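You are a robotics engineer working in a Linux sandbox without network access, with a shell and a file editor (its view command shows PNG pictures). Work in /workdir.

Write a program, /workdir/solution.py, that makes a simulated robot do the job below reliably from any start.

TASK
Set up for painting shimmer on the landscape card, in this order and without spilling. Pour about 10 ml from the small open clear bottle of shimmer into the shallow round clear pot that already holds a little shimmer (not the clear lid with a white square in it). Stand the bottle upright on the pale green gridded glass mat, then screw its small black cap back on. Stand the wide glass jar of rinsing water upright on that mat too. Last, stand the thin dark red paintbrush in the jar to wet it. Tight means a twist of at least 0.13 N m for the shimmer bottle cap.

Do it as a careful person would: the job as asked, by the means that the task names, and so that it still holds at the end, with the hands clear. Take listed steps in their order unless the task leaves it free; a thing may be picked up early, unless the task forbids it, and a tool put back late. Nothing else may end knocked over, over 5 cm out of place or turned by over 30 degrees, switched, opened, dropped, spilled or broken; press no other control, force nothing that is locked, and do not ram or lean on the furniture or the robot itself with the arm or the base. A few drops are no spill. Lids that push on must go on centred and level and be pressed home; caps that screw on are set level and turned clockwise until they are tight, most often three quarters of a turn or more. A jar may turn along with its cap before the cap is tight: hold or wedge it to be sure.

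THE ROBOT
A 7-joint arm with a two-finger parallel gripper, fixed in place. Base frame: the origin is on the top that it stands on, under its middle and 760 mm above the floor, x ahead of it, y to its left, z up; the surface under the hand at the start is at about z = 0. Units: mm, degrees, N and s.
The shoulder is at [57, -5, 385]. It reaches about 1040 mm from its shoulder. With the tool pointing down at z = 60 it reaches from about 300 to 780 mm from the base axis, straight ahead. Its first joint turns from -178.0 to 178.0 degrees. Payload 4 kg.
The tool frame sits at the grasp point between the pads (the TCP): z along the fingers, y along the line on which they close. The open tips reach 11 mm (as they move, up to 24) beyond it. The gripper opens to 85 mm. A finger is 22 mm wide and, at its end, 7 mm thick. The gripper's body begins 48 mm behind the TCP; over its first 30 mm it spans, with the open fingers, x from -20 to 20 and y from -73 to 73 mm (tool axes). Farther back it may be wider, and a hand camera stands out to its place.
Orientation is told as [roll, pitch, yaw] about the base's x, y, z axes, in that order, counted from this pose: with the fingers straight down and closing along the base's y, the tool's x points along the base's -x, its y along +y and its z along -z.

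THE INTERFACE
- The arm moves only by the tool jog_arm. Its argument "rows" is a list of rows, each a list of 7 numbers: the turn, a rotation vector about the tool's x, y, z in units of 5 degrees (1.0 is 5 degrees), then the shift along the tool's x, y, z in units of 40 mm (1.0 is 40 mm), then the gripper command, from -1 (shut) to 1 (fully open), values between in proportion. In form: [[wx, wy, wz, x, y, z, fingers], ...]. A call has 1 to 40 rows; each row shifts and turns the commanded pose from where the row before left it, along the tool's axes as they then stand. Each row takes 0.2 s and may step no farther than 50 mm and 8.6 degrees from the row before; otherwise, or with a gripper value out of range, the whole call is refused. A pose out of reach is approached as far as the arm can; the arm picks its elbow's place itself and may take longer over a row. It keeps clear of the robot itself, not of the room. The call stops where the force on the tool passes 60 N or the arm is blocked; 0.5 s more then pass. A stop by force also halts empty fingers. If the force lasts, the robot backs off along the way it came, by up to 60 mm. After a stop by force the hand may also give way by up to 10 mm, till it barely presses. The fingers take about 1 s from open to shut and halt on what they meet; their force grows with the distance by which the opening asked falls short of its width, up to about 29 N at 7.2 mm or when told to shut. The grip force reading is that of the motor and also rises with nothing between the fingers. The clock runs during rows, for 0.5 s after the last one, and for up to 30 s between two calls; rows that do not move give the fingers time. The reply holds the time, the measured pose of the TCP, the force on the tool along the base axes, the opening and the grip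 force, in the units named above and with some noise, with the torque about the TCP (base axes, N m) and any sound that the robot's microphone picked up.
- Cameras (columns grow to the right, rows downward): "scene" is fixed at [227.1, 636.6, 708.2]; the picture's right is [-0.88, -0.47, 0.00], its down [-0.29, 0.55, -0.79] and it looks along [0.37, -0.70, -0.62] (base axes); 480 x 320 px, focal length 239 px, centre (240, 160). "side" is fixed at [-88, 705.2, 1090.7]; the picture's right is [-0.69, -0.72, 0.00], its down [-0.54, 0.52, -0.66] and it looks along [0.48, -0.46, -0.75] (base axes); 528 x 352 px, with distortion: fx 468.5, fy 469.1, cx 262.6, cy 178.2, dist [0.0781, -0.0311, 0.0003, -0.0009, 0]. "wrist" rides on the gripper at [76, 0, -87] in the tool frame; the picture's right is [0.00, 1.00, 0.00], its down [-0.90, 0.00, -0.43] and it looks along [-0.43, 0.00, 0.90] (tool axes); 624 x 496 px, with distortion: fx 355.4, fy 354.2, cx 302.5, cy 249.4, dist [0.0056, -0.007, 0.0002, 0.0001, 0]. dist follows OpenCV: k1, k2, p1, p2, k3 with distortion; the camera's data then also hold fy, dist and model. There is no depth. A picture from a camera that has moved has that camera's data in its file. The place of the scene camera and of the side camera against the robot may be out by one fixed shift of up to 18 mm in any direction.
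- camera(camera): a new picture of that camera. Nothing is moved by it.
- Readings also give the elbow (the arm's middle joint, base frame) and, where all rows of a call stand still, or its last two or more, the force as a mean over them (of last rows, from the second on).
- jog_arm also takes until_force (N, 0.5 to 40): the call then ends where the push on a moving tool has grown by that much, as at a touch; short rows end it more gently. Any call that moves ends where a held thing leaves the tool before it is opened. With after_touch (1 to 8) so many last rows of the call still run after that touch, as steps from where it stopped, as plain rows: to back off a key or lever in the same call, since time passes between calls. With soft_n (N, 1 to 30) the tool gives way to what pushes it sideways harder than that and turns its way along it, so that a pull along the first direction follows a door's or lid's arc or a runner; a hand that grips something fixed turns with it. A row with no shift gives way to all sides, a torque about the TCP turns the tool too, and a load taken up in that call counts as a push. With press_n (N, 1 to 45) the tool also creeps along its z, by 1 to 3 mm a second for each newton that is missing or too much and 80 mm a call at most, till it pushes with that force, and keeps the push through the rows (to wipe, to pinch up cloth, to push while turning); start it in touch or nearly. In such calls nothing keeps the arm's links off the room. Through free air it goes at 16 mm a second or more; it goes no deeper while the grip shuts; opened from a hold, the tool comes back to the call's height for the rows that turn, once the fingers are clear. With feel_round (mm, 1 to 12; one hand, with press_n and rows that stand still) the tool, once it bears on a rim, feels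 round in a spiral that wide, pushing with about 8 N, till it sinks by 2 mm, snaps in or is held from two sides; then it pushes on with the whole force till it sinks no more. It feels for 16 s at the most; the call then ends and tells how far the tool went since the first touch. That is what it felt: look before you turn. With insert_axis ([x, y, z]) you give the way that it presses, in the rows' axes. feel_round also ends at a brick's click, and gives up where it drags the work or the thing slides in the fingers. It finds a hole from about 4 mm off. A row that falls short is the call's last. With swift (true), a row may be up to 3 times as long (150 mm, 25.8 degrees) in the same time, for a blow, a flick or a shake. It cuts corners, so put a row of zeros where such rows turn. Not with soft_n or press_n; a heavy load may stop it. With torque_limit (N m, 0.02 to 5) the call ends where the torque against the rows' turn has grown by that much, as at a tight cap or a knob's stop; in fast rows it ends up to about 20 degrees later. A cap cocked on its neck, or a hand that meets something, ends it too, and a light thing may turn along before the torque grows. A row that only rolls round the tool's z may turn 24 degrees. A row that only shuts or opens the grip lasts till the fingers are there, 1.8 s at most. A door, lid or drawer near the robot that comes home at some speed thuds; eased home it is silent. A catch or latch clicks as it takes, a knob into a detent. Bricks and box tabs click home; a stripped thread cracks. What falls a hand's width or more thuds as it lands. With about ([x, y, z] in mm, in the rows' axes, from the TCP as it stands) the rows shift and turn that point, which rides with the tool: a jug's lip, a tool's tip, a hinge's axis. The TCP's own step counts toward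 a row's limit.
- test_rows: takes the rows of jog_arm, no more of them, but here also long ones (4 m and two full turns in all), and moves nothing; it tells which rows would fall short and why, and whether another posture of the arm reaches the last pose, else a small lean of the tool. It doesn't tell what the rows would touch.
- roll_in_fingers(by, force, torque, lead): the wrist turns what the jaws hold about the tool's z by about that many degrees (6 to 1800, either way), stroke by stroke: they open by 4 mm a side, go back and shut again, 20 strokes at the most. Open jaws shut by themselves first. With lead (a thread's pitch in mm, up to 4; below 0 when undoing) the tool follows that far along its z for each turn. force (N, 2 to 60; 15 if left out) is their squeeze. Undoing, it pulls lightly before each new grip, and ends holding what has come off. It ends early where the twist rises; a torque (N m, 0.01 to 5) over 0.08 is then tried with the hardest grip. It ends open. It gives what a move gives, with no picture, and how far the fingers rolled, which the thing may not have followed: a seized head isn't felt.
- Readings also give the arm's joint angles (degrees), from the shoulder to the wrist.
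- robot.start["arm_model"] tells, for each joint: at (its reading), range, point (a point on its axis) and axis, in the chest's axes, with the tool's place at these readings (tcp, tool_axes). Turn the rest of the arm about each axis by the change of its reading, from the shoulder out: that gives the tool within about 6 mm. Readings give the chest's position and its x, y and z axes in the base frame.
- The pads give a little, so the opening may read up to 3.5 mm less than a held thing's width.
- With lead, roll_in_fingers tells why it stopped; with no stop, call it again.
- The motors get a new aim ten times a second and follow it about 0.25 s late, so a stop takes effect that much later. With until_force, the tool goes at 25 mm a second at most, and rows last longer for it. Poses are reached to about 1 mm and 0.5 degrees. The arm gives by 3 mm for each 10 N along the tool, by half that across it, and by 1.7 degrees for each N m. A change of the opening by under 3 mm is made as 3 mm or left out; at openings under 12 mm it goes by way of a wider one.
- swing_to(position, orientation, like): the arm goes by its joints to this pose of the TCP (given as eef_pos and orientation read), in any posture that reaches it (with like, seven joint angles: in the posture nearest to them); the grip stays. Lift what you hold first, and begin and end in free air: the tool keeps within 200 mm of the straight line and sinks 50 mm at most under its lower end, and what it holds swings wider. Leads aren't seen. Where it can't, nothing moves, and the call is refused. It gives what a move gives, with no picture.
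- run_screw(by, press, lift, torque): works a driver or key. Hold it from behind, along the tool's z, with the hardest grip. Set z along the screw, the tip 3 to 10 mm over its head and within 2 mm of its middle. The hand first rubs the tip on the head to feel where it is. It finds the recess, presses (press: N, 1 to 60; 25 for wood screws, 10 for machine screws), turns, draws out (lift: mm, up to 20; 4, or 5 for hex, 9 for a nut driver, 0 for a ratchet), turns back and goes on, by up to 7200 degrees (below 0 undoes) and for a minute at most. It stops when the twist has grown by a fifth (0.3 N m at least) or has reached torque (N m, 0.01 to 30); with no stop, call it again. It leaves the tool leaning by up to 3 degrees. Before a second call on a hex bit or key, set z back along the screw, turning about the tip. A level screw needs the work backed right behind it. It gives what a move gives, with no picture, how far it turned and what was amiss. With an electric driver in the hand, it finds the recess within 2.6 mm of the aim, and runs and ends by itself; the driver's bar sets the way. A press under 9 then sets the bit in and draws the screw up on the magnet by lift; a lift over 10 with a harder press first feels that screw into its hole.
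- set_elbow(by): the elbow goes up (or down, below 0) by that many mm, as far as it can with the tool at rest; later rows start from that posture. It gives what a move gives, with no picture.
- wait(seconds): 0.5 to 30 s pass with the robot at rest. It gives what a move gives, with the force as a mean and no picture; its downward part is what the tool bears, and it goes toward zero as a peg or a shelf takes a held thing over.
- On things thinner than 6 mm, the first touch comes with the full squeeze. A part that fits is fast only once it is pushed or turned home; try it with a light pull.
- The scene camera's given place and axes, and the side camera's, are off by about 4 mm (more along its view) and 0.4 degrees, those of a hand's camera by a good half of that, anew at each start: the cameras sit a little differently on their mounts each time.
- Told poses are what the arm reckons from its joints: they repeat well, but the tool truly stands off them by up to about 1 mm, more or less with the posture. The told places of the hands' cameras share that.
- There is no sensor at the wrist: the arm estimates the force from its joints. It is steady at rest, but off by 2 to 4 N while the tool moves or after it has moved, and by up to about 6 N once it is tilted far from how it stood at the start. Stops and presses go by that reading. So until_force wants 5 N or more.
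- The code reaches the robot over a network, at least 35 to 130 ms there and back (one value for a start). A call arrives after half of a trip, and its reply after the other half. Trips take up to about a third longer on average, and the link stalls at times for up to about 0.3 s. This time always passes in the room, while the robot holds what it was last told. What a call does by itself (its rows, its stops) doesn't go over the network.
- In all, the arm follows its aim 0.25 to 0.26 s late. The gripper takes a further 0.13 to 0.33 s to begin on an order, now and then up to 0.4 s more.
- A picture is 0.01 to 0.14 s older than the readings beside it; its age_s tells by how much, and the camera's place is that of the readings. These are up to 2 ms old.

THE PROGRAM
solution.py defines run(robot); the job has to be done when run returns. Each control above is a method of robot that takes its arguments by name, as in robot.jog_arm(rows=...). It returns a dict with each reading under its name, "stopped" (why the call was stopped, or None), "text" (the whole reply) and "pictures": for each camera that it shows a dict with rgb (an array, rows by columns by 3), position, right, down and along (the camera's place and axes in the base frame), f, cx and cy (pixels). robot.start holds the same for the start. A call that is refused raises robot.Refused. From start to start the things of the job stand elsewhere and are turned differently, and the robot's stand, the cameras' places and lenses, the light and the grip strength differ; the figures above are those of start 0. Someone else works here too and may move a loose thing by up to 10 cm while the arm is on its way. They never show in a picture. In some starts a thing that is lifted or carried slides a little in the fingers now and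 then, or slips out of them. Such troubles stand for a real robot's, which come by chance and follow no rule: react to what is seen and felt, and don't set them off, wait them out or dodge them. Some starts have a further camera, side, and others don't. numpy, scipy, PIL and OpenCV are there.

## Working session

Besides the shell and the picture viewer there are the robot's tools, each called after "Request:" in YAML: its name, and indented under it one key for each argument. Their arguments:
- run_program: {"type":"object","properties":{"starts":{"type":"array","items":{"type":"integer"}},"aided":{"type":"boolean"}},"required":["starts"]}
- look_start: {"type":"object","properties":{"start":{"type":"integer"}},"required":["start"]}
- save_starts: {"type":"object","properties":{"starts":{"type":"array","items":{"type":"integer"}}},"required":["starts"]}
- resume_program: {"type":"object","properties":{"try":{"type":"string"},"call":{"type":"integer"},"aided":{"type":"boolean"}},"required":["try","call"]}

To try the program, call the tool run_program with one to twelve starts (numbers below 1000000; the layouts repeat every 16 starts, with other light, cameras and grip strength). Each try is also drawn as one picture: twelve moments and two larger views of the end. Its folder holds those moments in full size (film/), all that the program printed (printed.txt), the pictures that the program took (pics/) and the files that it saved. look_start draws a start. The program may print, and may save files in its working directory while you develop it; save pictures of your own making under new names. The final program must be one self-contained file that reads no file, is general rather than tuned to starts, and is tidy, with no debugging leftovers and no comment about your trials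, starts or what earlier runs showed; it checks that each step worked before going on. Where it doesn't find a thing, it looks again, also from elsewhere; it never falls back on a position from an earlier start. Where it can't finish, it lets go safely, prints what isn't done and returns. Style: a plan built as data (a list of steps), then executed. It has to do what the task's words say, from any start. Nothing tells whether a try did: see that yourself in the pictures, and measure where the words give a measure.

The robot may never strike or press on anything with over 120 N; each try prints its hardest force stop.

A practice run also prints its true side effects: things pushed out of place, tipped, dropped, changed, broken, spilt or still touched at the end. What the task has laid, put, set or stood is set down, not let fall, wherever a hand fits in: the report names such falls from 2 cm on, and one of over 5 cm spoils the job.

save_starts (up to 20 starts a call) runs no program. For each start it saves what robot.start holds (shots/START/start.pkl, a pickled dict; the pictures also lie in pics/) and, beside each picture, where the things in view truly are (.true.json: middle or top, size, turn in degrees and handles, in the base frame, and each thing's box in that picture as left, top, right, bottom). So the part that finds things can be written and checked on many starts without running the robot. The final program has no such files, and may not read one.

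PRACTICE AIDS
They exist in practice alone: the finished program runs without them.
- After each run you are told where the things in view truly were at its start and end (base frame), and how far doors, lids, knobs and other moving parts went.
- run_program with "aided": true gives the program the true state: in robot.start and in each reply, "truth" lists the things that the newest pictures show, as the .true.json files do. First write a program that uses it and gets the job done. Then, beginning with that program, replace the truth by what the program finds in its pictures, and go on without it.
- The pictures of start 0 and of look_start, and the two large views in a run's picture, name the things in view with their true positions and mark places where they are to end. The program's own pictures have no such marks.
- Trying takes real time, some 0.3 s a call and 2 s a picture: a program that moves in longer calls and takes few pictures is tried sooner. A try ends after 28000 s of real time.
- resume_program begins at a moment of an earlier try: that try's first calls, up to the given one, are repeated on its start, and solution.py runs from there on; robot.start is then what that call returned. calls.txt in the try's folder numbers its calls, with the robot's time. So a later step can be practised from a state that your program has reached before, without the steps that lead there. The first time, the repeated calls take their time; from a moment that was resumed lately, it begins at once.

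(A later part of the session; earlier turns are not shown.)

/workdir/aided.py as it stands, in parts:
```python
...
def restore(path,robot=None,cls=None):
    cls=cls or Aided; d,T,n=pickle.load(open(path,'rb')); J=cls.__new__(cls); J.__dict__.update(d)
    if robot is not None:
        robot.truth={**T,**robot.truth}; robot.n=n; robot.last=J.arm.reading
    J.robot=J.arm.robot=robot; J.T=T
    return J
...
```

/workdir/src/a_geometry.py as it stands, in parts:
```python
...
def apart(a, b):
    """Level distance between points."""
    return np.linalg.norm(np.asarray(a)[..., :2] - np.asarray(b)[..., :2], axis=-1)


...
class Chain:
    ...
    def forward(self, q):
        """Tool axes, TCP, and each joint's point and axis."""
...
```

```bash
cd /workdir; grep -h -i "body" runs/*/log.txt runs/*/printed.txt 2>/dev/null | grep "^#" | sed -E 's/ t [0-9.]+//; s/F \[.*gap/gap/' | cut -c1-250 | awk '!s[$5 $6]++' | head -30; cat > t_body.py <<'E'
from aided import *
import re
np.set_printoptions(precision=0,suppress=True,linewidth=200)
J=restore('runs/025_start4/state_survey.pkl'); ch=J.arm.chain
print(ch.points,ch.limits.T)
for q in ([86,44,-43,136,-88,-71,0],[91,10,13,105,-16,73,-56]):
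    sp,tcp,p,ax=ch.forward(np.array([q],float)); print('elbow',p[0,3],'wrist',p[0,5],'tcp',tcp[0],'z',sp[0][:,2].round(2)*100,'x',sp[0][:,0]*100)
# all postures reached
Q=[]
for f in glob.glob('runs/02[015]*/log.txt'):
    for l in open(f):
        m=re.search(r' q \[([^\]]*)\]',l)
        if m and 'body' not in l: Q.append([float(x) for x in m.group(1).split(',')])
Q=np.unique(np.array(Q),axis=0); sp,tcp,p,ax=ch.forward(Q); w=p[:,5]; r=apart(w,ch.foot)
print(len(Q))
for i in np.argsort(r)[:25]: print(Q[i],'wrist',w[i],round(r[i]),'elbow',p[i,3])
print()
for i in np.argsort(Q[:,1])[:10]: print(Q[i],'wrist',w[i],round(r[i]),'elbow',p[i,3])
E
python t_body.py
```

```text
#71 swing_to  0 [201.8, 410.9, 271.5] [-21.8, 21.1, -149.2] gap 85.2 0.0 q [84, 14, 20, 131, 120, -13, -154] stops so far: 1 stopped: the arm was blocked (arm near the robot's body); the commanded pose is now the measured one
#179 jog_arm  18 [103.8, 379.9, 194.8] [-11.2, 42.7, -159.6] gap 85.2 0.0 q [86, 44, -43, 136, -88, -71, 0] out of reach, approached as far as the arm can: row 16 (row 16: the arm would meet the robot's body; short by 12.0 mm and 7.0 degrees)
#183 jog_arm  18 [102.1, 379.8, 194.4] [-10.3, 43.4, -158.4] gap 85.2 0.0 q [88, 44, -42, 136, -88, -72, 0] out of reach, approached as far as the arm can: row 16 (row 16: the arm would meet the robot's body; short by 12.0 mm and 7.0 degrees)
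#187 jog_arm  18 [102.3, 379.6, 194.4] [-10.1, 42.7, -158.4] gap 85.2 0.2 q [88, 43, -41, 136, -88, -70, 1] out of reach, approached as far as the arm can: row 16 (row 16: the arm would meet the robot's body; short by 12.0 mm and 7.0 degrees)
#191 jog_arm  18 [103.7, 381.1, 194.3] [-11.3, 42.9, -159.8] gap 85.2 0.0 q [89, 43, -39, 136, -88, -69, 0] out of reach, approached as far as the arm can: row 16 (row 16: the arm would meet the robot's body; short by 12.0 mm and 8.0 degrees)
#195 jog_arm  18 [104.0, 379.5, 195.7] [-11.0, 42.5, -159.6] gap 85.2 0.2 q [89, 42, -38, 136, -88, -67, 0] out of reach, approached as far as the arm can: row 16 (row 16: the arm would meet the robot's body; short by 12.0 mm and 8.0 degrees)
#9 jog_arm  8 [42.9, 332.5, 365.4] [0.2, -15.3, -164.3] gap 85.2 0.0 q [91, 10, 13, 105, -16, 73, -56] stops so far: 1 stopped in row 2: the arm was blocked (arm near the robot's body); the commanded pose is now the measured one
#190 jog_arm {'press_n': 12} 31 [191.2, 428.1, 94.0] [0.0, 0.2, -55.6] gap 25.5 44.4 q [110, 62, 62, 108, 112, -57, -71] stops so far: 1 stopped in row 25: the arm was blocked (arm near the robot's body); the commanded pose is now the measured one
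[[  60.   -0.  257.]
 [  58.   -5.  385.]
 [ 164.  -60.  558.]
 [ 270. -105.  734.]
 [ 449.   -2.  705.]
 [ 541.   47.  688.]
 [ 541.   47.  521.]] [[-175. -126. -175.    2. -175. -117. -175.]
 [ 112.  126.  175.  145.  175.  117.  175.]]
elbow [ 87. 288. 691.] wrist [-69. 254. 420.] tcp [101. 381. 195.] z [ 55.  41. -73.] x [70. 25. 67.]
elbow [ 64.  75. 799.] wrist [122. 354. 667.] tcp [ 45. 333. 368.] z [-25.  -7. -97.] x [ 93.  27. -26.]
2661
[   3.   50.  -78.  142. -105.  -56. -134.] wrist [201. 188. 475.] 235 elbow [378.   6. 660.]
[ 14.  66. -61. 145. -39. -58.  72.] wrist [198. 191. 382.] 236 elbow [433.  84. 561.]
[-14. 100. -52. 136.  -6. -29. 119.] wrist [266. 122. 229.] 239 elbow [ 461. -108.  317.]
[-16. 102. -54. 136. -12. -30. 126.] wrist [267. 120. 229.] 239 elbow [ 455. -122.  303.]
[ -7.  50. -96. 136.  82.  51. 117.] wrist [210. 187. 537.] 240 elbow [374. -51. 660.]
[  3.  36. -59. 141.  70.  37.  61.] wrist [228. 173. 474.] 242 elbow [303.   4. 729.]
[-14.  97. -54. 137.  -7. -30. 117.] wrist [271. 122. 247.] 244 elbow [ 464. -109.  339.]
[ 27.  67.  15. 140.  73. -89.  21.] wrist [300.  64. 273.] 249 elbow [408. 171. 548.]
[ 29.  78.   7. 133.  68. -99.  26.] wrist [292.  97. 203.] 251 elbow [423. 195. 472.]
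[  41.   71.   49.  143. -126.   94.  166.] wrist [310.  23. 314.] 251 elbow [367. 256. 517.]
[  32.   64.  -59.  142.  127.   74. -137.] wrist [140. 239. 381.] 252 elbow [383. 192. 574.]
[ 59.  50. 127. 122. 152. -80. -38.] wrist [310. -36. 664.] 252 elbow [241. 271. 652.]
[ 29.  65.   8. 139.  70. -96.  20.] wrist [295.  98. 276.] 255 elbow [397. 180. 562.]
[ 13.  63. -40. 141. -68. -39.  -4.] wrist [249. 172. 337.] 255 elbow [425.  77. 580.]
[ 13.  63. -41. 141. -68. -39.  -4.] wrist [247. 174. 340.] 256 elbow [425.  77. 580.]
[ 13.  62. -41. 141. -69. -38.  -3.] wrist [248. 174. 343.] 256 elbow [422.  76. 586.]
[  32.   64.  -59.  141.  127.   74. -136.] wrist [141. 244. 381.] 258 elbow [383. 192. 574.]
[ 14.  58. -41. 141. -73. -35.   0.] wrist [247. 178. 359.] 258 elbow [406.  79. 612.]
[ 13.  58. -41. 141. -74. -35.   0.] wrist [250. 175. 359.] 258 elbow [407.  73. 612.]
[ -1.  82. -99. 139.  93.  70. 140.] wrist [239. 187. 455.] 258 elbow [476. -20. 450.]
[ 12.  57. -42. 141. -76. -35.   2.] wrist [252. 174. 365.] 259 elbow [404.  66. 618.]
[ 13.  57. -42. 141. -76. -35.   2.] wrist [249. 177. 365.] 259 elbow [403.  72. 618.]
[  6.  63. -41. 140. 110.  39.  54.] wrist [271. 153. 338.] 261 elbow [432.  32. 580.]
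[  6.  63. -41. 140. 110.  39.  55.] wrist [271. 153. 338.] 261 elbow [432.  32. 580.]
[  1.  44. -48. 140.  78.  32.  82.] wrist [273. 151. 427.] 261 elbow [349.  -3. 691.]

[ 91.  10.  13. 105. -16.  73. -56.] wrist [122. 354. 667.] 360 elbow [ 64.  75. 799.]
[ 84.  10.   4. 105. -15.  72. -58.] wrist [118. 354. 667.] 359 elbow [ 73.  73. 799.]
[ 80.  11.   6. 104. -16.  73. -57.] wrist [154. 354. 665.] 366 elbow [ 80.  79. 798.]
[ 83.  11.  11. 104. -16.  73. -56.] wrist [161. 352. 666.] 367 elbow [ 76.  80. 798.]
[ 75.  11.  -5. 105. -14.  72. -60.] wrist [127. 355. 661.] 362 elbow [ 86.  76. 798.]
[  20.   12.  -26.  104. -161.  -74. -126.] wrist [329. 240. 666.] 360 elbow [142.  23. 797.]
[  19.   12.  -26.  104. -160.  -74. -127.] wrist [333. 235. 666.] 360 elbow [142.  22. 797.]
[  16.   13.  -25.  103. -160.  -74. -128.] wrist [355. 219. 665.] 367 elbow [150.  20. 796.]
[  15.   13.  -26.  103. -160.  -74. -128.] wrist [355. 218. 665.] 367 elbow [150.  18. 796.]
[ 67.  14.  -8. 100. -12.  73. -60.] wrist [170. 371. 667.] 387 elbow [105.  91. 793.]
```

View /workdir/runs/025_start4/film.png

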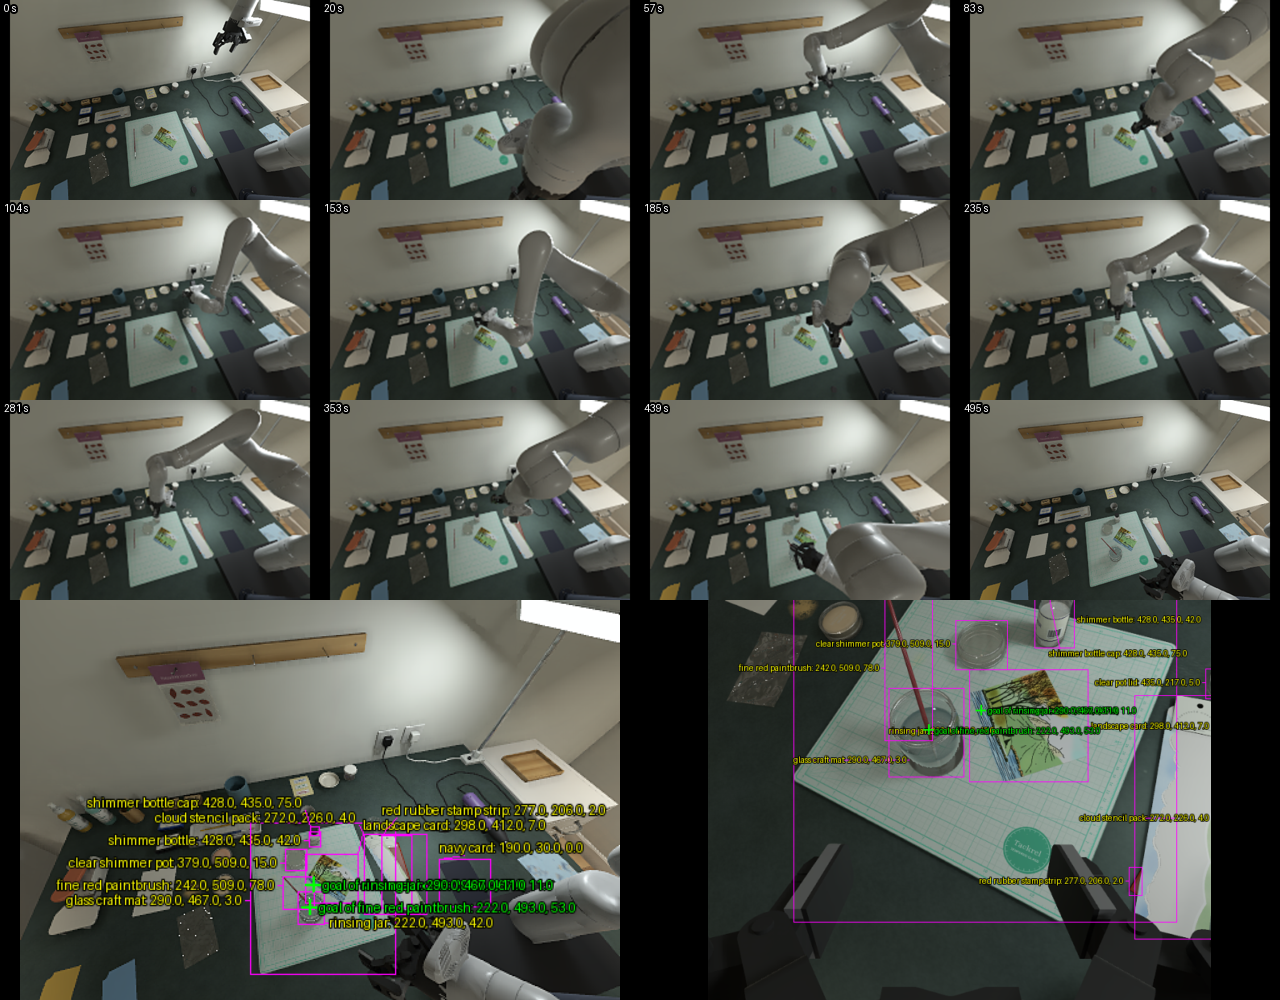

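```bash
cd /workdir; ls; wc -l src/*.py; cat src/0_head.py src/a_geometry.py
```

```text
__pycache__
aided.py
cam0.py
data.py
dev.py
exp1.py
fake.py
kin0.py
lib0.py
mont.py
notes.sh
old
pics
runs
shots
solution.py
src
start0
t_body.py
t_bundle.py
t_cal.py
t_cap.py
t_cap2.py
t_capu.py
t_capv.py
t_chk.py
t_col.py
t_comp.py
t_crops.py
t_crops2.py
t_desk.py
t_err.py
t_hand.py
t_hold.py
t_hold2.py
t_jar.py
t_jar2.py
t_lamp.py
t_lev.py
t_lev2.py
t_lev3.py
t_lev4.py
t_lev5.py
t_lev6.py
t_levv.py
t_map.py
t_mount.py
t_plan.py
t_plate.py
t_res.py
t_res2.py
t_rz.py
t_spot.py
t_swing.py
t_swing2.py
t_ver.py
t_yaw.py
tmp
truthlib.py
   11 src/0_head.py
  331 src/a_geometry.py
  189 src/b_shots.py
  134 src/c_desk.py
  102 src/d_pilot.py
  226 src/e_spot.py
  314 src/f_job.py
  297 src/g_steps.py
 1604 total
import contextlib
import functools
import itertools
from dataclasses import dataclass

import cv2
import numpy as np
from scipy import ndimage, optimize
from scipy.spatial.transform import Rotation


# ---------------------------------------------------------------- geometry

UP = np.array([0.0, 0.0, 1.0])
FINGERS_DOWN = np.diag([-1.0, 1.0, -1.0])


class Trouble(Exception):
    """A step cannot be finished."""


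class Setback(Trouble):
    """Something went amiss that a fresh attempt at the step may mend."""


def unit(v):
    return v / np.linalg.norm(v, axis=-1, keepdims=True)


def turn(vector):
    """Rotation matrix of a rotation vector in degrees."""
    return Rotation.from_rotvec(vector, degrees=True).as_matrix()


def along(heading):
    """Level unit vector(s) of a heading in degrees."""
    a = np.radians(heading)
    return np.stack([np.cos(a), np.sin(a), np.zeros_like(a)], -1)


def heading_of(v):
    return np.degrees(np.arctan2(v[1], v[0]))


def wrap(angle):
    return (angle + 180.0) % 360.0 - 180.0


def at_height(point, z):
    return np.array([point[0], point[1], z], float)


def apart(a, b):
    """Level distance between points."""
    return np.linalg.norm(np.asarray(a)[..., :2] - np.asarray(b)[..., :2], axis=-1)


def frame(origin, axes=np.eye(3)):
    pose = np.eye(4)
    pose[:3, :3], pose[:3, 3] = axes, origin
    return pose


def shifted(pose, shift):
    return frame(pose[:3, 3] + shift, pose[:3, :3])


def backed(pose, distance):
    """The pose drawn back along the fingers."""
    return shifted(pose, -distance * pose[:3, 2])


def raised(pose, z):
    """The pose lifted to at least this height."""
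    return shifted(pose, max(0.0, z - pose[2, 3]) * UP)


def placed(pose, points):
    return np.asarray(points) @ pose[:3, :3].T + pose[:3, 3]


def hand_pose(point, heading, lean=0.0):
    """Fingers lean from straight down towards the heading; the camera is on the heading's side."""
    ahead, a = along(heading), np.radians(lean)
    z = ahead * np.sin(a) - UP * np.cos(a)
    x = ahead * np.cos(a) + UP * np.sin(a)
    return frame(point, np.column_stack([x, np.cross(z, x), z]))


def change(start, stop):
    """The shift, and the rotation vector in degrees, from one pose to another."""
    spin = Rotation.from_matrix(stop[:3, :3] @ start[:3, :3].T).as_rotvec(degrees=True)
    return np.array([stop[:3, 3] - start[:3, 3], spin])


def between(start, stop, parts):
    """The pose(s) so far along from one pose to another."""
    shift, spin = change(start, stop)
    parts = np.asarray(parts)[..., None]
    poses = np.zeros(parts.shape[:-1] + (4, 4)) + np.eye(4)
    poses[..., :3, :3], poses[..., :3, 3] = turn(parts * spin) @ start[:3, :3], start[:3, 3] + parts * shift
    return poses


def route(start, stops, step=40.0, swivel=8.0):
    """Evenly spaced poses from start (left out) through the stops."""
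    legs = []
    for begin, end in zip([start, *stops], stops):
        distance, angle = np.linalg.norm(change(begin, end), axis=1)
        count = max(1, int(np.ceil(max(distance / step, angle / swivel))))
        legs.append(between(begin, end, np.arange(1, count + 1) / count))
    return np.concatenate(legs)


def fingertip(gap):
    """How far the tips reach beyond the TCP at this opening."""
    return float(np.interp(gap, [0, 20, 37, 60, 72, 85], [24, 24, 22.5, 19, 16, 11]))


def hand_boxes(gap):
    """The hand as boxes (x, y and z ranges) in the tool frame; the first four are the fingers."""
    tip, half = fingertip(gap), gap / 2
    boxes = [[(-11, 11), sorted((s * half, s * (half + 13))), (tip - 38, tip)] for s in (-1, 1)]
    boxes += [[(-16, 16), sorted((s * half, s * (half + 31))), (tip - 62, tip - 38)] for s in (-1, 1)]
    wide = 61 + 0.15 * gap
    return np.array(boxes + [
        [(-20, 20), (-wide, wide), (-100, -48)],
        [(-36, 36), (-36, 36), (-320, -100)],
        [(-57, -33), (-17, 17), (-123, -85)],
        [(36, 98), (-15, 15), (-125, -84)],
        [(35, 81), (-48, 48), (-169, -139)],
    ], float)


@functools.lru_cache(maxsize=None)
def hand_points(gap):
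    """Points on the surface of the hand, in the tool frame."""
    points = []
    for box in hand_boxes(gap):
        spacing = 7 if box[2, 1] > -80 else 16
        ticks = [np.linspace(lo, hi, int((hi - lo) // spacing) + 2) for lo, hi in box]
        grid = np.stack(np.meshgrid(*ticks), -1).reshape(-1, 3)
        points.append(grid[((grid == box[:, 0]) | (grid == box[:, 1])).any(1)])
    return np.concatenate(points)


# ---------------------------------------------------------------- the arm

JOINT_STIFFNESS, LINK_RADIUS, CEILING = 1e6, 55.0, 510.0
MAST_BEARING = 112.0


class Chain:
    """Kinematics for many postures at once. Like the arm, it follows a path with the least joint motion."""

    def __init__(self, start):
        model = start["arm_model"]
        chest = frame(start["chest position"], np.array(start["chest axes"]).T)
        self.zero = np.array(model["at"])
        self.limits = np.array(model["range"])
        self.limits[0, 1] = MAST_BEARING
        self.points = placed(chest, model["point"])
        self.axes = unit(np.array(model["axis"]) @ chest[:3, :3].T)
        self.tool = chest @ frame(model["tcp"], np.array(model["tool_axes"]).T)
        self.foot = at_height(self.points[0], 0.0)
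        self.lane = None

    def headroom(self, points):
        """Room above these points. Off the lane that leads from the robot to its work, a lamp may hang low."""
        if self.lane is None:
            return np.full(points.shape[:-1], np.inf)
        nearest = self.foot + np.clip((points - self.foot) @ self.lane / (self.lane @ self.lane), 0, 1)[..., None] * self.lane
        return CEILING + 2 * np.maximum(380 - apart(points, nearest), 0) - points[..., 2]

    def forward(self, q):
        """Tool axes, TCP, and each joint's point and axis."""
        angles = np.radians(q - self.zero)
        spin, shift = np.tile(np.eye(3), (len(q), 1, 1)), np.zeros((len(q), 3))
        points, axes = [], []
        for point, axis, a in zip(self.points, self.axes, angles.T[:, :, None, None]):
            points.append(spin @ point + shift)
            axes.append(spin @ axis)
            cross = np.cross(np.eye(3), axis)
            spin = spin @ (np.eye(3) + np.sin(a) * cross + (1 - np.cos(a)) * (cross @ cross))
            shift = points[-1] - spin @ point
        return spin @ self.tool[:3, :3], spin @ self.tool[:3, 3] + shift, np.stack(points, 1), np.stack(axes, 1)

    def step(self, q, goal):
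        """One Newton step towards the goal: new postures, the miss before it in mm, and the joints' points."""
        spin, tcp, points, axes = self.forward(q)
        twist = Rotation.from_matrix(goal[:3, :3] @ spin.transpose(0, 2, 1)).as_rotvec()
        error = np.hstack([goal[:3, 3] - tcp, 300 * twist])
        jac = np.concatenate([np.cross(axes, tcp[:, None] - points), 300 * axes], 2)
        move = jac @ np.linalg.solve(jac.transpose(0, 2, 1) @ jac + 25 * np.eye(6), error[..., None])
        move = np.degrees(move[..., 0])
        move *= np.minimum(1, 30 / (np.abs(move).max(1, keepdims=True) + 1e-9))
        return q + move, np.linalg.norm(error, axis=1), points

    def give(self, q):
        """The shift and the rotation vector (degrees) by which the tool yields to a newton from below."""
        _, tcp, points, axes = self.forward(q[None])
        levers = np.cross(axes[0], tcp[0] - points[0])
        angles = levers[:, 2] / JOINT_STIFFNESS
        return np.array([angles @ levers, np.degrees(angles @ axes[0])])

    def room(self, q, points):
        """Degrees to spare before a joint's end, a singular posture, or a forearm that is too low or too high."""
        ends = (np.minimum(q - self.limits[:, 0], self.limits[:, 1] - q) * [1, 1, 1, 2.5, 1, 1, 1]).min(1)
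        forearm = np.linspace(points[:, 3], points[:, 5], 4)
        height = np.minimum(points[:, 3, 2] - 230, self.headroom(forearm).min(0) - LINK_RADIUS + 30)
        return np.min([ends, np.abs(q[:, 5]) - 12, q[:, 3] - 10, q[:, 1] - 2, height / 4], 0)

    def postures(self, pose):
        """Postures that reach the pose, with the elbow swung to either side and the wrist either way round."""
        bearing = heading_of(pose[:3, 3] - self.foot)
        q = np.array([[bearing + 0.42 * swing, 35 + 0.3 * abs(swing), swing, 85, 0, 60, 0]
                      for swing in np.arange(-105.0, 106.0, 15.0)])
        spin, _, _, axes = self.forward(q)
        forearm, want = -axes[:, 4], pose[:3, 2]
        hinge = np.cross(forearm, want)
        q[:, 4] += np.degrees(np.arctan2((np.cross(axes[:, 5], hinge) * axes[:, 4]).sum(1), (axes[:, 5] * hinge).sum(1)))
        q[:, 5] = np.degrees(np.arccos(np.clip(forearm @ want, -1, 1)))
        spin, _, _, axes = self.forward(q)
        q[:, 6] += np.degrees(np.arctan2((np.cross(spin[:, :, 0], pose[:3, 0]) * axes[:, 6]).sum(1), spin[:, :, 0] @ pose[:3, 0]))
        for _ in range(14):
            q, miss, _ = self.step(q, pose)
        q = q[miss < 1]
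        return wrap(np.vstack([q, q * [1, 1, 1, 1, 1, -1, 1] + [0, 0, 0, 0, 180, 0, 180]]))

    def follow(self, q, path, need=0.0):
        """Where each posture ends up along the path, and the least room that it has on the way."""
        q, room = np.array(q, float), np.full(len(q), np.inf)
        for goal in path:
            live = room > need
            if not live.any():
                break
            near, _, _ = self.step(q[live], goal)
            near, miss, points = self.step(near, goal)
            smooth = (miss < 15) & (np.abs(near - q[live]).max(1) < 30)
            room[live] = np.minimum(room[live], np.where(smooth, self.room(near, points), -90))
            q[live] = near
        return q, room


class Arm:
    """The robot's controls, in terms of tool poses in the base frame. Rows count from `aim`, the commanded pose."""

    def __init__(self, robot):
        self.robot = robot
        self.reading = robot.start
        self.chain = Chain(robot.start)
        self.opening = robot.start["finger_gap"]
        self.aim, self.bearing_down = self.pose, 0.0

    @property
    def pose(self):
        axes = Rotation.from_euler("xyz", self.reading["orientation"], degrees=True).as_matrix()
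        return frame(self.reading["eef_pos"], axes @ FINGERS_DOWN)

    @property
    def joints(self):
        return np.array(self.reading["joint angles"])

    @property
    def gap(self):
        return self.reading["finger_gap"]

    @property
    def fingers(self):
        return float(np.clip(self.opening / 42.5 - 1, -1, 1))

    def rows(self, path):
        rows, last = [], self.aim
        for pose in path:
            shift, spin = change(last, pose) @ last[:3, :3]
            rows.append([*(spin / 5).tolist(), *(shift / 40).tolist(), self.fingers])
            last = pose
        return rows

    def jog(self, path, **options):
        """Runs a path; gives the reason if it was stopped."""
        for first in range(0, len(path), 40):
            part = path[first:first + 40]
            self.reading = self.robot.jog_arm(rows=self.rows(part), **options)
            arrived = not self.reading["stopped"] and self.off(part[-1])[0] < 4 and self.off(part[-1])[1] < 3
            self.aim = between(part[-1], self.pose, 0.25) if arrived else self.pose
            if not arrived:
                break
        return self.reading["stopped"]

    def off(self, pose):
        """Distance and angle from the tool to a pose."""
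        return np.linalg.norm(change(self.pose, pose), axis=1)

    def move(self, *stops, step=40.0, swivel=8.0):
        """Moves through free air and checks that the tool arrived."""
        stopped = self.jog(route(self.aim, stops, step, swivel))
        distance, angle = self.off(stops[-1])
        if stopped or distance > 6 or angle > 4:
            raise Setback(f"the arm did not get through ({stopped or 'out of reach'})")

    def feel(self, pose, force=6.0):
        """Goes slowly towards a pose; tells whether it met something on the way."""
        return bool(self.jog(route(self.aim, [pose], 3.0), until_force=force))

    def press(self, force, twist=0.0, rate=6.0):
        """Bears down with a force, making up for the arm's sideways give, and then twists clockwise."""
        shift, spin = (self.bearing_down - force) * self.chain.give(self.joints) * [1, 1, 0] @ self.pose[:3, :3]
        fingers, strokes = self.fingers, int(np.ceil(twist / rate))
        rows = 2 * [[*(spin / 10).tolist(), *(shift / 80).tolist(), fingers]] + 4 * [[0, 0, 0, 0, 0, 0, fingers]]
        rows += strokes * [[0, 0, twist / max(strokes, 1) / 5, 0, 0, 0, fingers]]
        self.reading = self.robot.jog_arm(rows=rows, press_n=force)
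        self.aim, self.bearing_down = self.pose, force

    def ease(self):
        """Takes the weight off after a press."""
        self.press(1)
        self.bearing_down = 0.0

    def wind_up(self):
        """Turns the hand anticlockwise as far as the wrist allows."""
        spare = self.chain.limits[6, 1] - 8 - self.joints[6]
        self.move(*(self.aim @ frame(np.zeros(3), turn(-spare * part * UP)) for part in (1 / 3, 2 / 3, 1)))

    def swing(self, pose, posture):
        """Changes to another posture; tells whether the robot found a way."""
        angles = Rotation.from_matrix(pose[:3, :3] @ FINGERS_DOWN).as_euler("xyz", degrees=True)
        try:
            self.reading = self.robot.swing_to(position=pose[:3, 3].tolist(), orientation=angles.tolist(),
                                               like=posture.tolist())
        except self.robot.Refused:
            return False
        arrived = not self.reading["stopped"] and self.off(pose)[0] < 4
        self.aim = between(pose, self.pose, 0.5) if arrived else self.pose
        return arrived

    def grip(self, opening):
        self.opening = opening
        self.jog([self.aim])

    def wait(self, seconds):
        self.reading = self.robot.wait(seconds=seconds)
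```

```bash
cd /workdir; cat src/b_shots.py src/c_desk.py
```

```text
# ---------------------------------------------------------------- pictures

MAT_SIDE, MAT_TOP = 356.0, 5.0
LENS = np.array([76.0, 0.0, -87.0])
LENS_TILT = 25.4


def lattice(centre, half, cell, z=0.0):
    """A level square grid of points; rows run along y and columns along x."""
    ticks = cell * np.arange(-round(half / cell), round(half / cell) + 1)
    x, y = np.meshgrid(centre[0] + ticks, centre[1] + ticks)
    return np.dstack([x, y, np.full_like(x, z)])


def blurred(image, sigma):
    return cv2.GaussianBlur(np.asarray(image, np.float32), (0, 0), sigma)


def disc(radius):
    return cv2.getStructuringElement(cv2.MORPH_ELLIPSE, (2 * round(radius) + 1,) * 2)


class Shot:
    """A picture with its camera. `tones` holds log brightness, green over red, and green over blue."""

    def __init__(self, picture, tool=None, gap=None):
        self.rgb = np.ascontiguousarray(picture["rgb"])
        self.told = frame(picture["position"], np.column_stack([picture[k] for k in ("right", "down", "along")]))
        if tool is not None:
            self.told[:3, 3] = placed(tool, LENS)
        self.camera, self.tool = self.told, tool
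        self.focal = np.array([picture["f"], picture.get("fy", picture["f"])])
        self.middle = np.array([picture["cx"], picture["cy"]])
        self.dist = np.array(picture.get("dist", np.zeros(5)), float)
        red, green, blue = np.log(self.rgb.astype(np.float32) + 6).transpose(2, 0, 1)
        self.tones = np.dstack([(red + green + blue) / 3, green - red, green - blue])
        self.clear = np.ones(self.rgb.shape[:2], np.uint8)
        if tool is not None:
            for box in hand_boxes(gap)[:5]:
                self.hide(placed(tool, np.stack(np.meshgrid(*(box + [-3, 3])), -1).reshape(-1, 3)))

    @property
    def eye(self):
        return self.camera[:3, 3]

    def hide(self, points):
        """Leaves out the part of the picture that these points enclose."""
        seen = (points - self.eye) @ self.camera[:3, :3]
        pixels = seen[:, :2] / np.maximum(seen[:, 2:], 2.0) * self.focal + self.middle
        cv2.fillConvexPoly(self.clear, cv2.convexHull(pixels.astype(np.int32)), 0)

    def sight(self, pixel):
        """The line of sight through a pixel, in the camera's axes."""
        bent = (np.asarray(pixel) - self.middle) / self.focal
        return unit(np.r_[cv2.undistortPoints(bent.reshape(1, 1, 2), np.eye(3), self.dist).ravel(), 1.0])

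    def project(self, points):
        seen = (points - self.eye) @ self.camera[:3, :3]
        x, y = np.moveaxis(seen[..., :2] / np.maximum(seen[..., 2:], 1e-3), -1, 0)
        rr = np.minimum(x * x + y * y, 3.0)
        k1, k2, p1, p2, k3 = self.dist
        gain = 1 + rr * (k1 + rr * (k2 + rr * k3))
        bent = np.stack([x * gain + 2 * p1 * x * y + p2 * (rr + 2 * x * x),
                         y * gain + 2 * p2 * x * y + p1 * (rr + 2 * y * y)], -1)
        return np.where((rr < 3.0)[..., None], bent * self.focal + self.middle, -99.0)

    def sample(self, points, image=None):
        """The tones (or another image) at a 2D array of points, and which of them are in view."""
        pixels = self.project(points).astype(np.float32)
        values = cv2.remap(self.tones if image is None else image, pixels, None, cv2.INTER_LINEAR,
                           borderMode=cv2.BORDER_REPLICATE)
        return values, cv2.remap(self.clear, pixels, None, cv2.INTER_NEAREST) > 0


@dataclass
class Mat:
    centre: np.ndarray
    heading: float

    def inside(self, points):
        """How far points lie within the mat's outline (below 0 outside)."""
        local = (np.asarray(points) - self.centre) @ turn(self.heading * UP)
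        return MAT_SIDE / 2 - np.abs(local[..., :2]).max(-1)

    def floor(self, point):
        """Height of the surface under a point."""
        return MAT_TOP if self.inside(point) > 0 else 0.0


def find_mat(shots, around, reach):
    """The pale square on the dark desk, or None."""
    cell = 5.0
    grid = lattice(around, reach, cell, MAT_TOP)
    slopes, count = np.zeros(grid.shape[:2] + (2,), np.float32), np.zeros(grid.shape[:2], np.float32)
    for shot in shots:
        tones, seen = shot.sample(grid)
        seen = cv2.erode(seen.astype(np.uint8), disc(3))
        slope = np.dstack(np.gradient(blurred(tones[..., 0], 2.0))[::-1])
        slopes += seen[..., None] * slope / (np.linalg.norm(slope, axis=2, keepdims=True) + 0.06)
        count += seen
    slopes /= np.maximum(count, 1)[..., None]
    half = int(0.72 * MAT_SIDE / cell)
    run = np.linspace(-0.45, 0.45, 64)[:, None] * MAT_SIDE
    best, found = 0.25, None
    for heading in np.arange(0.0, 90.0, 2.0):
        kernel = np.zeros((2 * half + 1, 2 * half + 1, 2), np.float32)
        for side in heading + np.arange(0, 360, 90):
            edge = np.rint((along(side) * MAT_SIDE / 2 + run * along(side + 90)) / cell).astype(int) + half
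            np.add.at(kernel, (edge[:, 1], edge[:, 0]), -along(side)[:2] / (4 * len(run)))
        score = sum(cv2.filter2D(slopes[..., k], -1, kernel[..., k], borderType=cv2.BORDER_CONSTANT) for k in (0, 1))
        if score.max() > best:
            best, found = score.max(), Mat(grid.reshape(-1, 3)[score.argmax()], heading)
    return found


def viewing_poses(target, azimuth, slant, distance):
    """The two hand poses that show the target, clear of the fingers, from this far off along this line of sight."""
    eye = target - distance * (along(azimuth) * np.sin(np.radians(slant)) - UP * np.cos(np.radians(slant)))
    poses = [hand_pose(eye, azimuth + 180, LENS_TILT / 2 - slant), hand_pose(eye, azimuth, LENS_TILT / 2 + slant)]
    return [pose @ frame(-LENS) for pose in poses]


def feature_crossings(shots):
    """A function of the camera mount's correction: by how much the sight lines to matched features miss each other."""
    sift = cv2.SIFT_create(1200, contrastThreshold=0.02, enable_precise_upscale=True)
    sights, looks = [], []
    for shot in shots:
        features, look = sift.detectAndCompute(cv2.cvtColor(shot.rgb, cv2.COLOR_RGB2GRAY), shot.clear)
        sights.append([shot.sight(feature.pt) for feature in features])
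        looks.append(look)
    matches = [(i, j, sights[i][best.queryIdx], sights[j][best.trainIdx])
               for i, j in itertools.combinations([k for k, seen in enumerate(sights) if len(seen) > 1], 2)
               if np.linalg.norm(shots[i].eye - shots[j].eye) > 60
               for best, second in cv2.BFMatcher().knnMatch(looks[i], looks[j], k=2)
               if best.distance < 0.7 * second.distance]
    if len(matches) < 30:
        return lambda mount: np.zeros(1)
    first, second, first_sight, second_sight = map(np.array, zip(*matches))
    told = np.array([shot.told for shot in shots])

    def crossings(mount):
        cameras = told @ mount
        a = np.einsum("nij,nj->ni", cameras[first, :3, :3], first_sight)
        b = np.einsum("nij,nj->ni", cameras[second, :3, :3], second_sight)
        base, normal = cameras[second, :3, 3] - cameras[first, :3, 3], np.cross(a, b)
        depth = (np.cross(base, b) * normal).sum(1) / (normal * normal).sum(1)
        return (base * unit(normal)).sum(1), cameras[first, 2, 3] + depth * a[:, 2]

    miss, height = crossings(np.eye(4))
    sound = (np.abs(miss) < 15) & (height > -20) & (height < 100)
    _, pair, counts = np.unique(first * len(shots) + second, return_inverse=True, return_counts=True)
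    DEBUG.append((crossings, sound))
    return lambda mount: (crossings(mount)[0] / np.sqrt(counts[pair] + 8))[sound]


HAND_EDGES = (((-10.8, 42.55, 5.0), (-10.8, 42.55, -20.0)), ((6.0, 42.55, 10.8), (-6.0, 42.55, 10.8)),
              ((5.0, 57.4, -16.0), (5.0, 57.4, -9.0)), ((5.0, 67.5, -31.6), (5.0, 64.5, -30.6)))


def camera_mount(shots):
    """The correction to the wrist camera's told place that suits the open hand's outline and the desk's features."""
    crossings, lens = feature_crossings(shots), shots[0]
    image = blurred(np.mean([np.minimum(shot.tones[..., 0], 4.5) for shot in shots], 0), 0.8)
    ends = np.array(HAND_EDGES)
    ends = np.concatenate([ends, ends[:, ::-1] * [1, -1, 1]])
    points = placed(lens.tool, np.linspace(ends[:, 0], ends[:, 1], 8, axis=1))

    def mount(fix):
        return frame(fix[:3], turn(fix[3:]))

    def pixels(fix):
        lens.camera = lens.told @ mount(fix)
        return lens.project(points)

    fix = np.zeros(6)
    for reach in (24, 8, 3):
        start, ticks = pixels(fix), np.arange(-reach, reach, 0.1)
        normals = unit(start[:, -1:] - start[:, :1])[..., ::-1] * [-1, 1]
        lines = (start[:, :, None] + ticks[:, None] * normals[:, :, None]).reshape(-1, len(ticks), 2).astype(np.float32)
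        slope = ndimage.gaussian_filter1d(cv2.remap(image, lines, None, cv2.INTER_LINEAR, borderMode=cv2.BORDER_REPLICATE), 6, order=1)
        offsets, sharp = ticks[slope.argmax(1)].reshape(start.shape[:2]), slope.max(1) > 0.006

        def misses(fix):
            outline = ((pixels(fix) - start) * normals).sum(2) - offsets
            return np.r_[outline.ravel()[sharp], crossings(mount(fix)), fix[:3] / 2.5, fix[3:] / 0.25]

        fix = optimize.least_squares(misses, fix, loss="soft_l1").x
    DEBUG.append((((pixels(fix) - start) * normals).sum(2) - offsets, sharp, start + offsets[..., None] * normals))
    return mount(fix)
# ---------------------------------------------------------------- the desk and what stands on it

CELL = 4.0
LOW, TALLEST = 24.0, 112.0
STAND = np.array([[-115.0, -150.0, 0.0], [125.0, 220.0, 105.0]])


@dataclass(eq=False)
class Round:
    """An upright round thing. `foot` is the middle of its base; `taper` lists (height, radius) pairs.

    `shots` holds close pictures of it for as long as it has not been touched since.
    """
    name: str
    radius: float
    height: float
    looks: "Looks" = None
    taper: tuple = ()
    foot: np.ndarray = None
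    heading: float = 0.0
    shots: list = None

    @property
    def pose(self):
        return frame(self.foot, turn(self.heading * UP))

    def radius_at(self, z):
        return np.interp(z, *zip((0, self.radius), *self.taper))

    def shell(self, margin=0.0):
        """Points on its surface, in its own frame."""
        ring = along(np.arange(0, 360, 15.0))
        return np.concatenate([(self.radius_at(z) + margin) * ring + z * UP for z in np.linspace(0, self.height + margin, 15)])

    def distance(self, points):
        return np.maximum(apart(points, self.foot) - self.radius, points[..., 2] - self.foot[2] - self.height)


@dataclass(eq=False)
class Brush:
    """`foot` is its middle as it lies, and `heading` leads from the bristles to the end of the handle."""
    name: str
    radius: float
    length: float
    foot: np.ndarray = None
    heading: float = 0.0
    shots: list = None

    @property
    def pose(self):
        return frame(self.foot + self.radius * UP, turn(self.heading * UP))

    def shell(self, margin=0.0):
        line = np.linspace(-1, 1, 19)[:, None] * [self.length / 2 + margin, 0, 0]
        return np.concatenate([line + [0, side * (self.radius + margin), 0] for side in (-1, 1)])

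    def distance(self, points):
        local = placed(np.linalg.inv(self.pose), points)
        local[..., 0] -= np.clip(local[..., 0], -self.length / 2, self.length / 2)
        return np.linalg.norm(local, axis=-1) - self.radius


class Desk:
    """The heights of what stands on the desk, and the desk's outline, beyond which there may be a wall."""

    def __init__(self, shots, mat, base):
        self.mat, self.base = mat, base
        self.grid = lattice(mat.centre, 680, CELL)
        self.inside = mat.inside(self.grid)
        views = [shot.sample(self.grid) for shot in shots]
        self.mat_tone, self.desk_tone = (np.median(np.concatenate([tones[seen & where] for tones, seen in views]), 0)
                                         for where in (self.inside > 15, np.abs(self.inside + 80) < 60))
        self.views = []
        self.bare, self.seen = np.zeros((2, *self.inside.shape), bool)
        self.depth = self.covered = self.heights = self.air = None

    def cell(self, points):
        return (np.asarray(points)[..., :2] - self.grid[0, 0, :2]) / CELL

    def index(self, points):
        """The rows and columns of the cells under these points."""
        return tuple(np.moveaxis(np.clip(np.rint(self.cell(points)).astype(int), 0, len(self.grid) - 1), -1, 0)[::-1])

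    def lookup(self, layer, points):
        return layer[self.index(points)]

    def add(self, shot, things):
        """Notes where a picture shows the bare desk or mat, and what the things of the job hide in it."""
        tones, seen = shot.sample(self.grid, blurred(shot.tones, 1.5))
        from_desk, from_mat = tones - self.desk_tone, tones - self.mat_tone
        desk = (np.abs(from_desk[..., 1]) < 0.06) & (np.abs(from_desk[..., 2]) < 0.07)
        mat = (from_mat[..., 1] > -0.04) & (np.abs(from_mat[..., 2]) < 0.06)
        bare = ndimage.binary_opening(np.where(self.inside > -12, mat, desk) & seen, disc(1))
        explained = np.zeros(bare.shape, np.uint8)
        for thing in things:
            shell = placed(thing.pose, thing.shell(5))
            shadow = shot.eye + (shell - shot.eye) * shot.eye[2] / (shot.eye[2] - shell[:, 2:])
            cv2.fillConvexPoly(explained, cv2.convexHull(np.rint(self.cell(shadow)).astype(np.int32)), 1)
        self.views.append((shot.eye, bare, seen & ~bare & (explained == 0)))
        self.bare |= bare
        self.seen |= seen

    def carve(self):
        """Maps the space that no picture sees through. Where it hides no bare ground, it counts as low."""
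        parts, _ = ndimage.label(ndimage.binary_opening(self.bare, disc(2)) | (self.inside > -20))
        reach = (parts == parts[self.inside > 0][0]) | (apart(self.grid, self.base) < 400)
        top = cv2.fillConvexPoly(np.zeros(reach.shape, np.uint8), cv2.convexHull(np.argwhere(reach.T).astype(np.int32)), 1)
        self.depth = CELL * (ndimage.distance_transform_edt(top) - ndimage.distance_transform_edt(top == 0))
        self.covered = ~self.bare & (self.depth > 0) & (np.any([hidden for *_, hidden in self.views], 0) | ~self.seen)
        fringe = ndimage.binary_dilation(self.covered, disc(1))
        kinds = [(bare + 2 * ndimage.binary_erosion(hidden & ~fringe, disc(1))).astype(np.uint8) for _, bare, hidden in self.views]
        levels = np.arange(0.0, TALLEST + 40, CELL)
        heights, standing = np.zeros(top.shape), self.covered.copy()
        for z in levels[levels <= TALLEST]:
            behind = []
            for (eye, _, _), kind in zip(self.views, kinds):
                scale, (x, y) = eye[2] / (eye[2] - z), self.cell(eye)
                stretch = np.array([[scale, 0, x * (1 - scale)], [0, scale, y * (1 - scale)]])
                behind.append(cv2.warpAffine(kind, stretch, kind.shape, flags=cv2.INTER_NEAREST | cv2.WARP_INVERSE_MAP))
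            behind = np.array(behind)
            standing &= ~(behind == 1).any(0)
            heights[standing & ((behind == 2).any(0) | ((z <= LOW) & (self.inside < -12)))] = z
        self.heights = ndimage.grey_opening(heights, 2)
        self.air = CELL * ndimage.distance_transform_edt(self.heights[..., None] < np.maximum(levels, 1)) - CELL / 2

    def clearance(self, points, things):
        """How near each row of points comes to the wall, the robot's stand, the clutter and the things."""
        z = points[..., 2]
        gaps = np.min([self.lookup(self.depth, points) - 4 - np.maximum(z - 60, 0) / 4,
                       np.maximum(STAND[0] - points, points - STAND[1]).max(-1), apart(points, self.base) - 110], 0)
        low = z < TALLEST + 36
        air = self.air[(*self.index(points[low]), np.maximum(z[low] / CELL, 0).astype(int))]
        gaps[low] = np.min([gaps[low], air, *(thing.distance(points[low]) for thing in things)], 0)
        return np.minimum(gaps.min(-1), 40.0)
```

```bash
cd /workdir; cat src/d_pilot.py
```

```text
# ---------------------------------------------------------------- getting about

CRUISE = 170.0
WRIST_TO_TCP = 310.0
ROOM, MARGIN = 8.0, 4.0


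class Pilot:
    """Takes the hand from place to place, changing the arm's posture in free air where that is needed."""

    def __init__(self, arm, things):
        self.arm, self.chain, self.things = arm, arm.chain, things
        self.desk, self.refused = None, []

    @property
    def bearing(self):
        return heading_of(self.arm.pose[:3, 3] - self.chain.foot if self.chain.lane is None else self.chain.lane)

    def clearance(self, poses, gap, without=None, load=None):
        """How near the hand, with the points of a load, comes to anything at each of these poses."""
        points = hand_points(round(gap)) if load is None else np.vstack([hand_points(round(gap)), load])
        poses = np.asarray(poses)
        points = points @ poses[:, :3, :3].transpose(0, 2, 1) + poses[:, None, :3, 3]
        headroom = np.minimum(self.chain.headroom(points[:, ::9]).min(1), 40.0)
        if self.desk is None:
            return headroom
        others = [thing for thing in self.things if thing is not without and thing.foot is not None]
        return np.minimum(headroom, self.desk.clearance(points, others))

    def passable(self, path, gap, need, without=None, load=None):
        """Whether a path keeps this clearance, or gains it as it leaves a tight start."""
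        clearance, places = self.clearance(path, gap, without, load), np.asarray(path)[:, :3, 3]
        gained = clearance[0] - CELL + np.linalg.norm(places - places[0], axis=1) / 8
        return bool((clearance >= np.minimum(need, gained)).all())

    def hub(self, pose):
        """The same attitude with the wrist drawn in and up, where the hand can swing freely."""
        out, reach = along(self.bearing), WRIST_TO_TCP * pose[:3, 2]
        wrist = self.chain.foot + (380 + 0.8 * max(0.0, -reach @ out)) * out + 560 * UP
        return frame(wrist + reach, pose[:3, :3])

    def over(self, pose):
        """A pose at cruising height from which to come down to this one, drawn back if a wall is near."""
        choices = [raised(backed(pose, back), CRUISE) for back in (0, 40, 80)]
        return next((high for high in choices if self.clearance([high], 85) > 2 * MARGIN), pose)

    def way(self, goal, rate=None, direct=False):
        """A way to the goal as its stops and the postures, the best first, of which to take one first; or None.

        `rate` tells how much room postures at the goal have for what is to follow.
        """
        def rated(q, start, stops):
            path = route(start, stops)
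            q, room = self.chain.follow(q, path, ROOM)
            live = room > ROOM
            if not live.any() or not self.passable([start, *path], 85, MARGIN):
                return np.zeros(len(q))
            if rate:
                room[live] = np.minimum(room[live], rate(q[live]))
            return room

        here, hub = self.arm.pose, self.hub(goal)
        stops = [self.over(here), self.over(goal), goal]
        if rated(self.arm.joints[None], here, stops)[0] > ROOM:
            return stops, []
        if direct:
            return None
        postures = self.chain.postures(hub)
        room = rated(postures, hub, stops[1:])
        merit = np.minimum(room, 25) - np.abs(postures - self.arm.joints).max(1) / 60 - np.abs(postures[:, 2]) / 25
        postures = [postures[k] for k in np.argsort(-merit)
                    if room[k] > ROOM and all(np.abs(postures[k] - other).max() > 20 for other in self.refused)]
        return (stops[1:], postures) if postures else None

    def take(self, way):
        stops, postures = way
        if postures:
            self.change_posture(self.hub(stops[-1]), postures)
        self.arm.move(*stops)

    def change_posture(self, hub, postures):
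        """Draws the hand in and swings to one of the postures, by way of a plain one if no direct way is found."""
        arm = self.arm
        arm.jog(route(arm.aim, [self.over(arm.pose), self.hub(arm.pose)]))
        plain = self.hub(hand_pose(np.zeros(3), self.bearing))
        detours = sorted(self.chain.postures(plain), key=lambda q: abs(q[2]))[:2]
        for detour in [None, *detours]:
            if (detour is None or arm.swing(plain, detour)) and any(arm.swing(hub, posture) for posture in postures[:8]):
                return
        self.refused += postures[:8]
        raise Setback("the arm found no way to change its posture")

    def visit(self, goals, direct=False):
        """Goes to the first of these poses that can be reached, by preference without a change of posture."""
        goals = [goal for goal in goals if self.clearance([goal], 85) > 3 * MARGIN]
        for plain in (True,) if direct else (True, False):
            for goal in goals:
                way = self.way(goal, direct=plain)
                if way:
                    self.take(way)
                    return True
        return False
```

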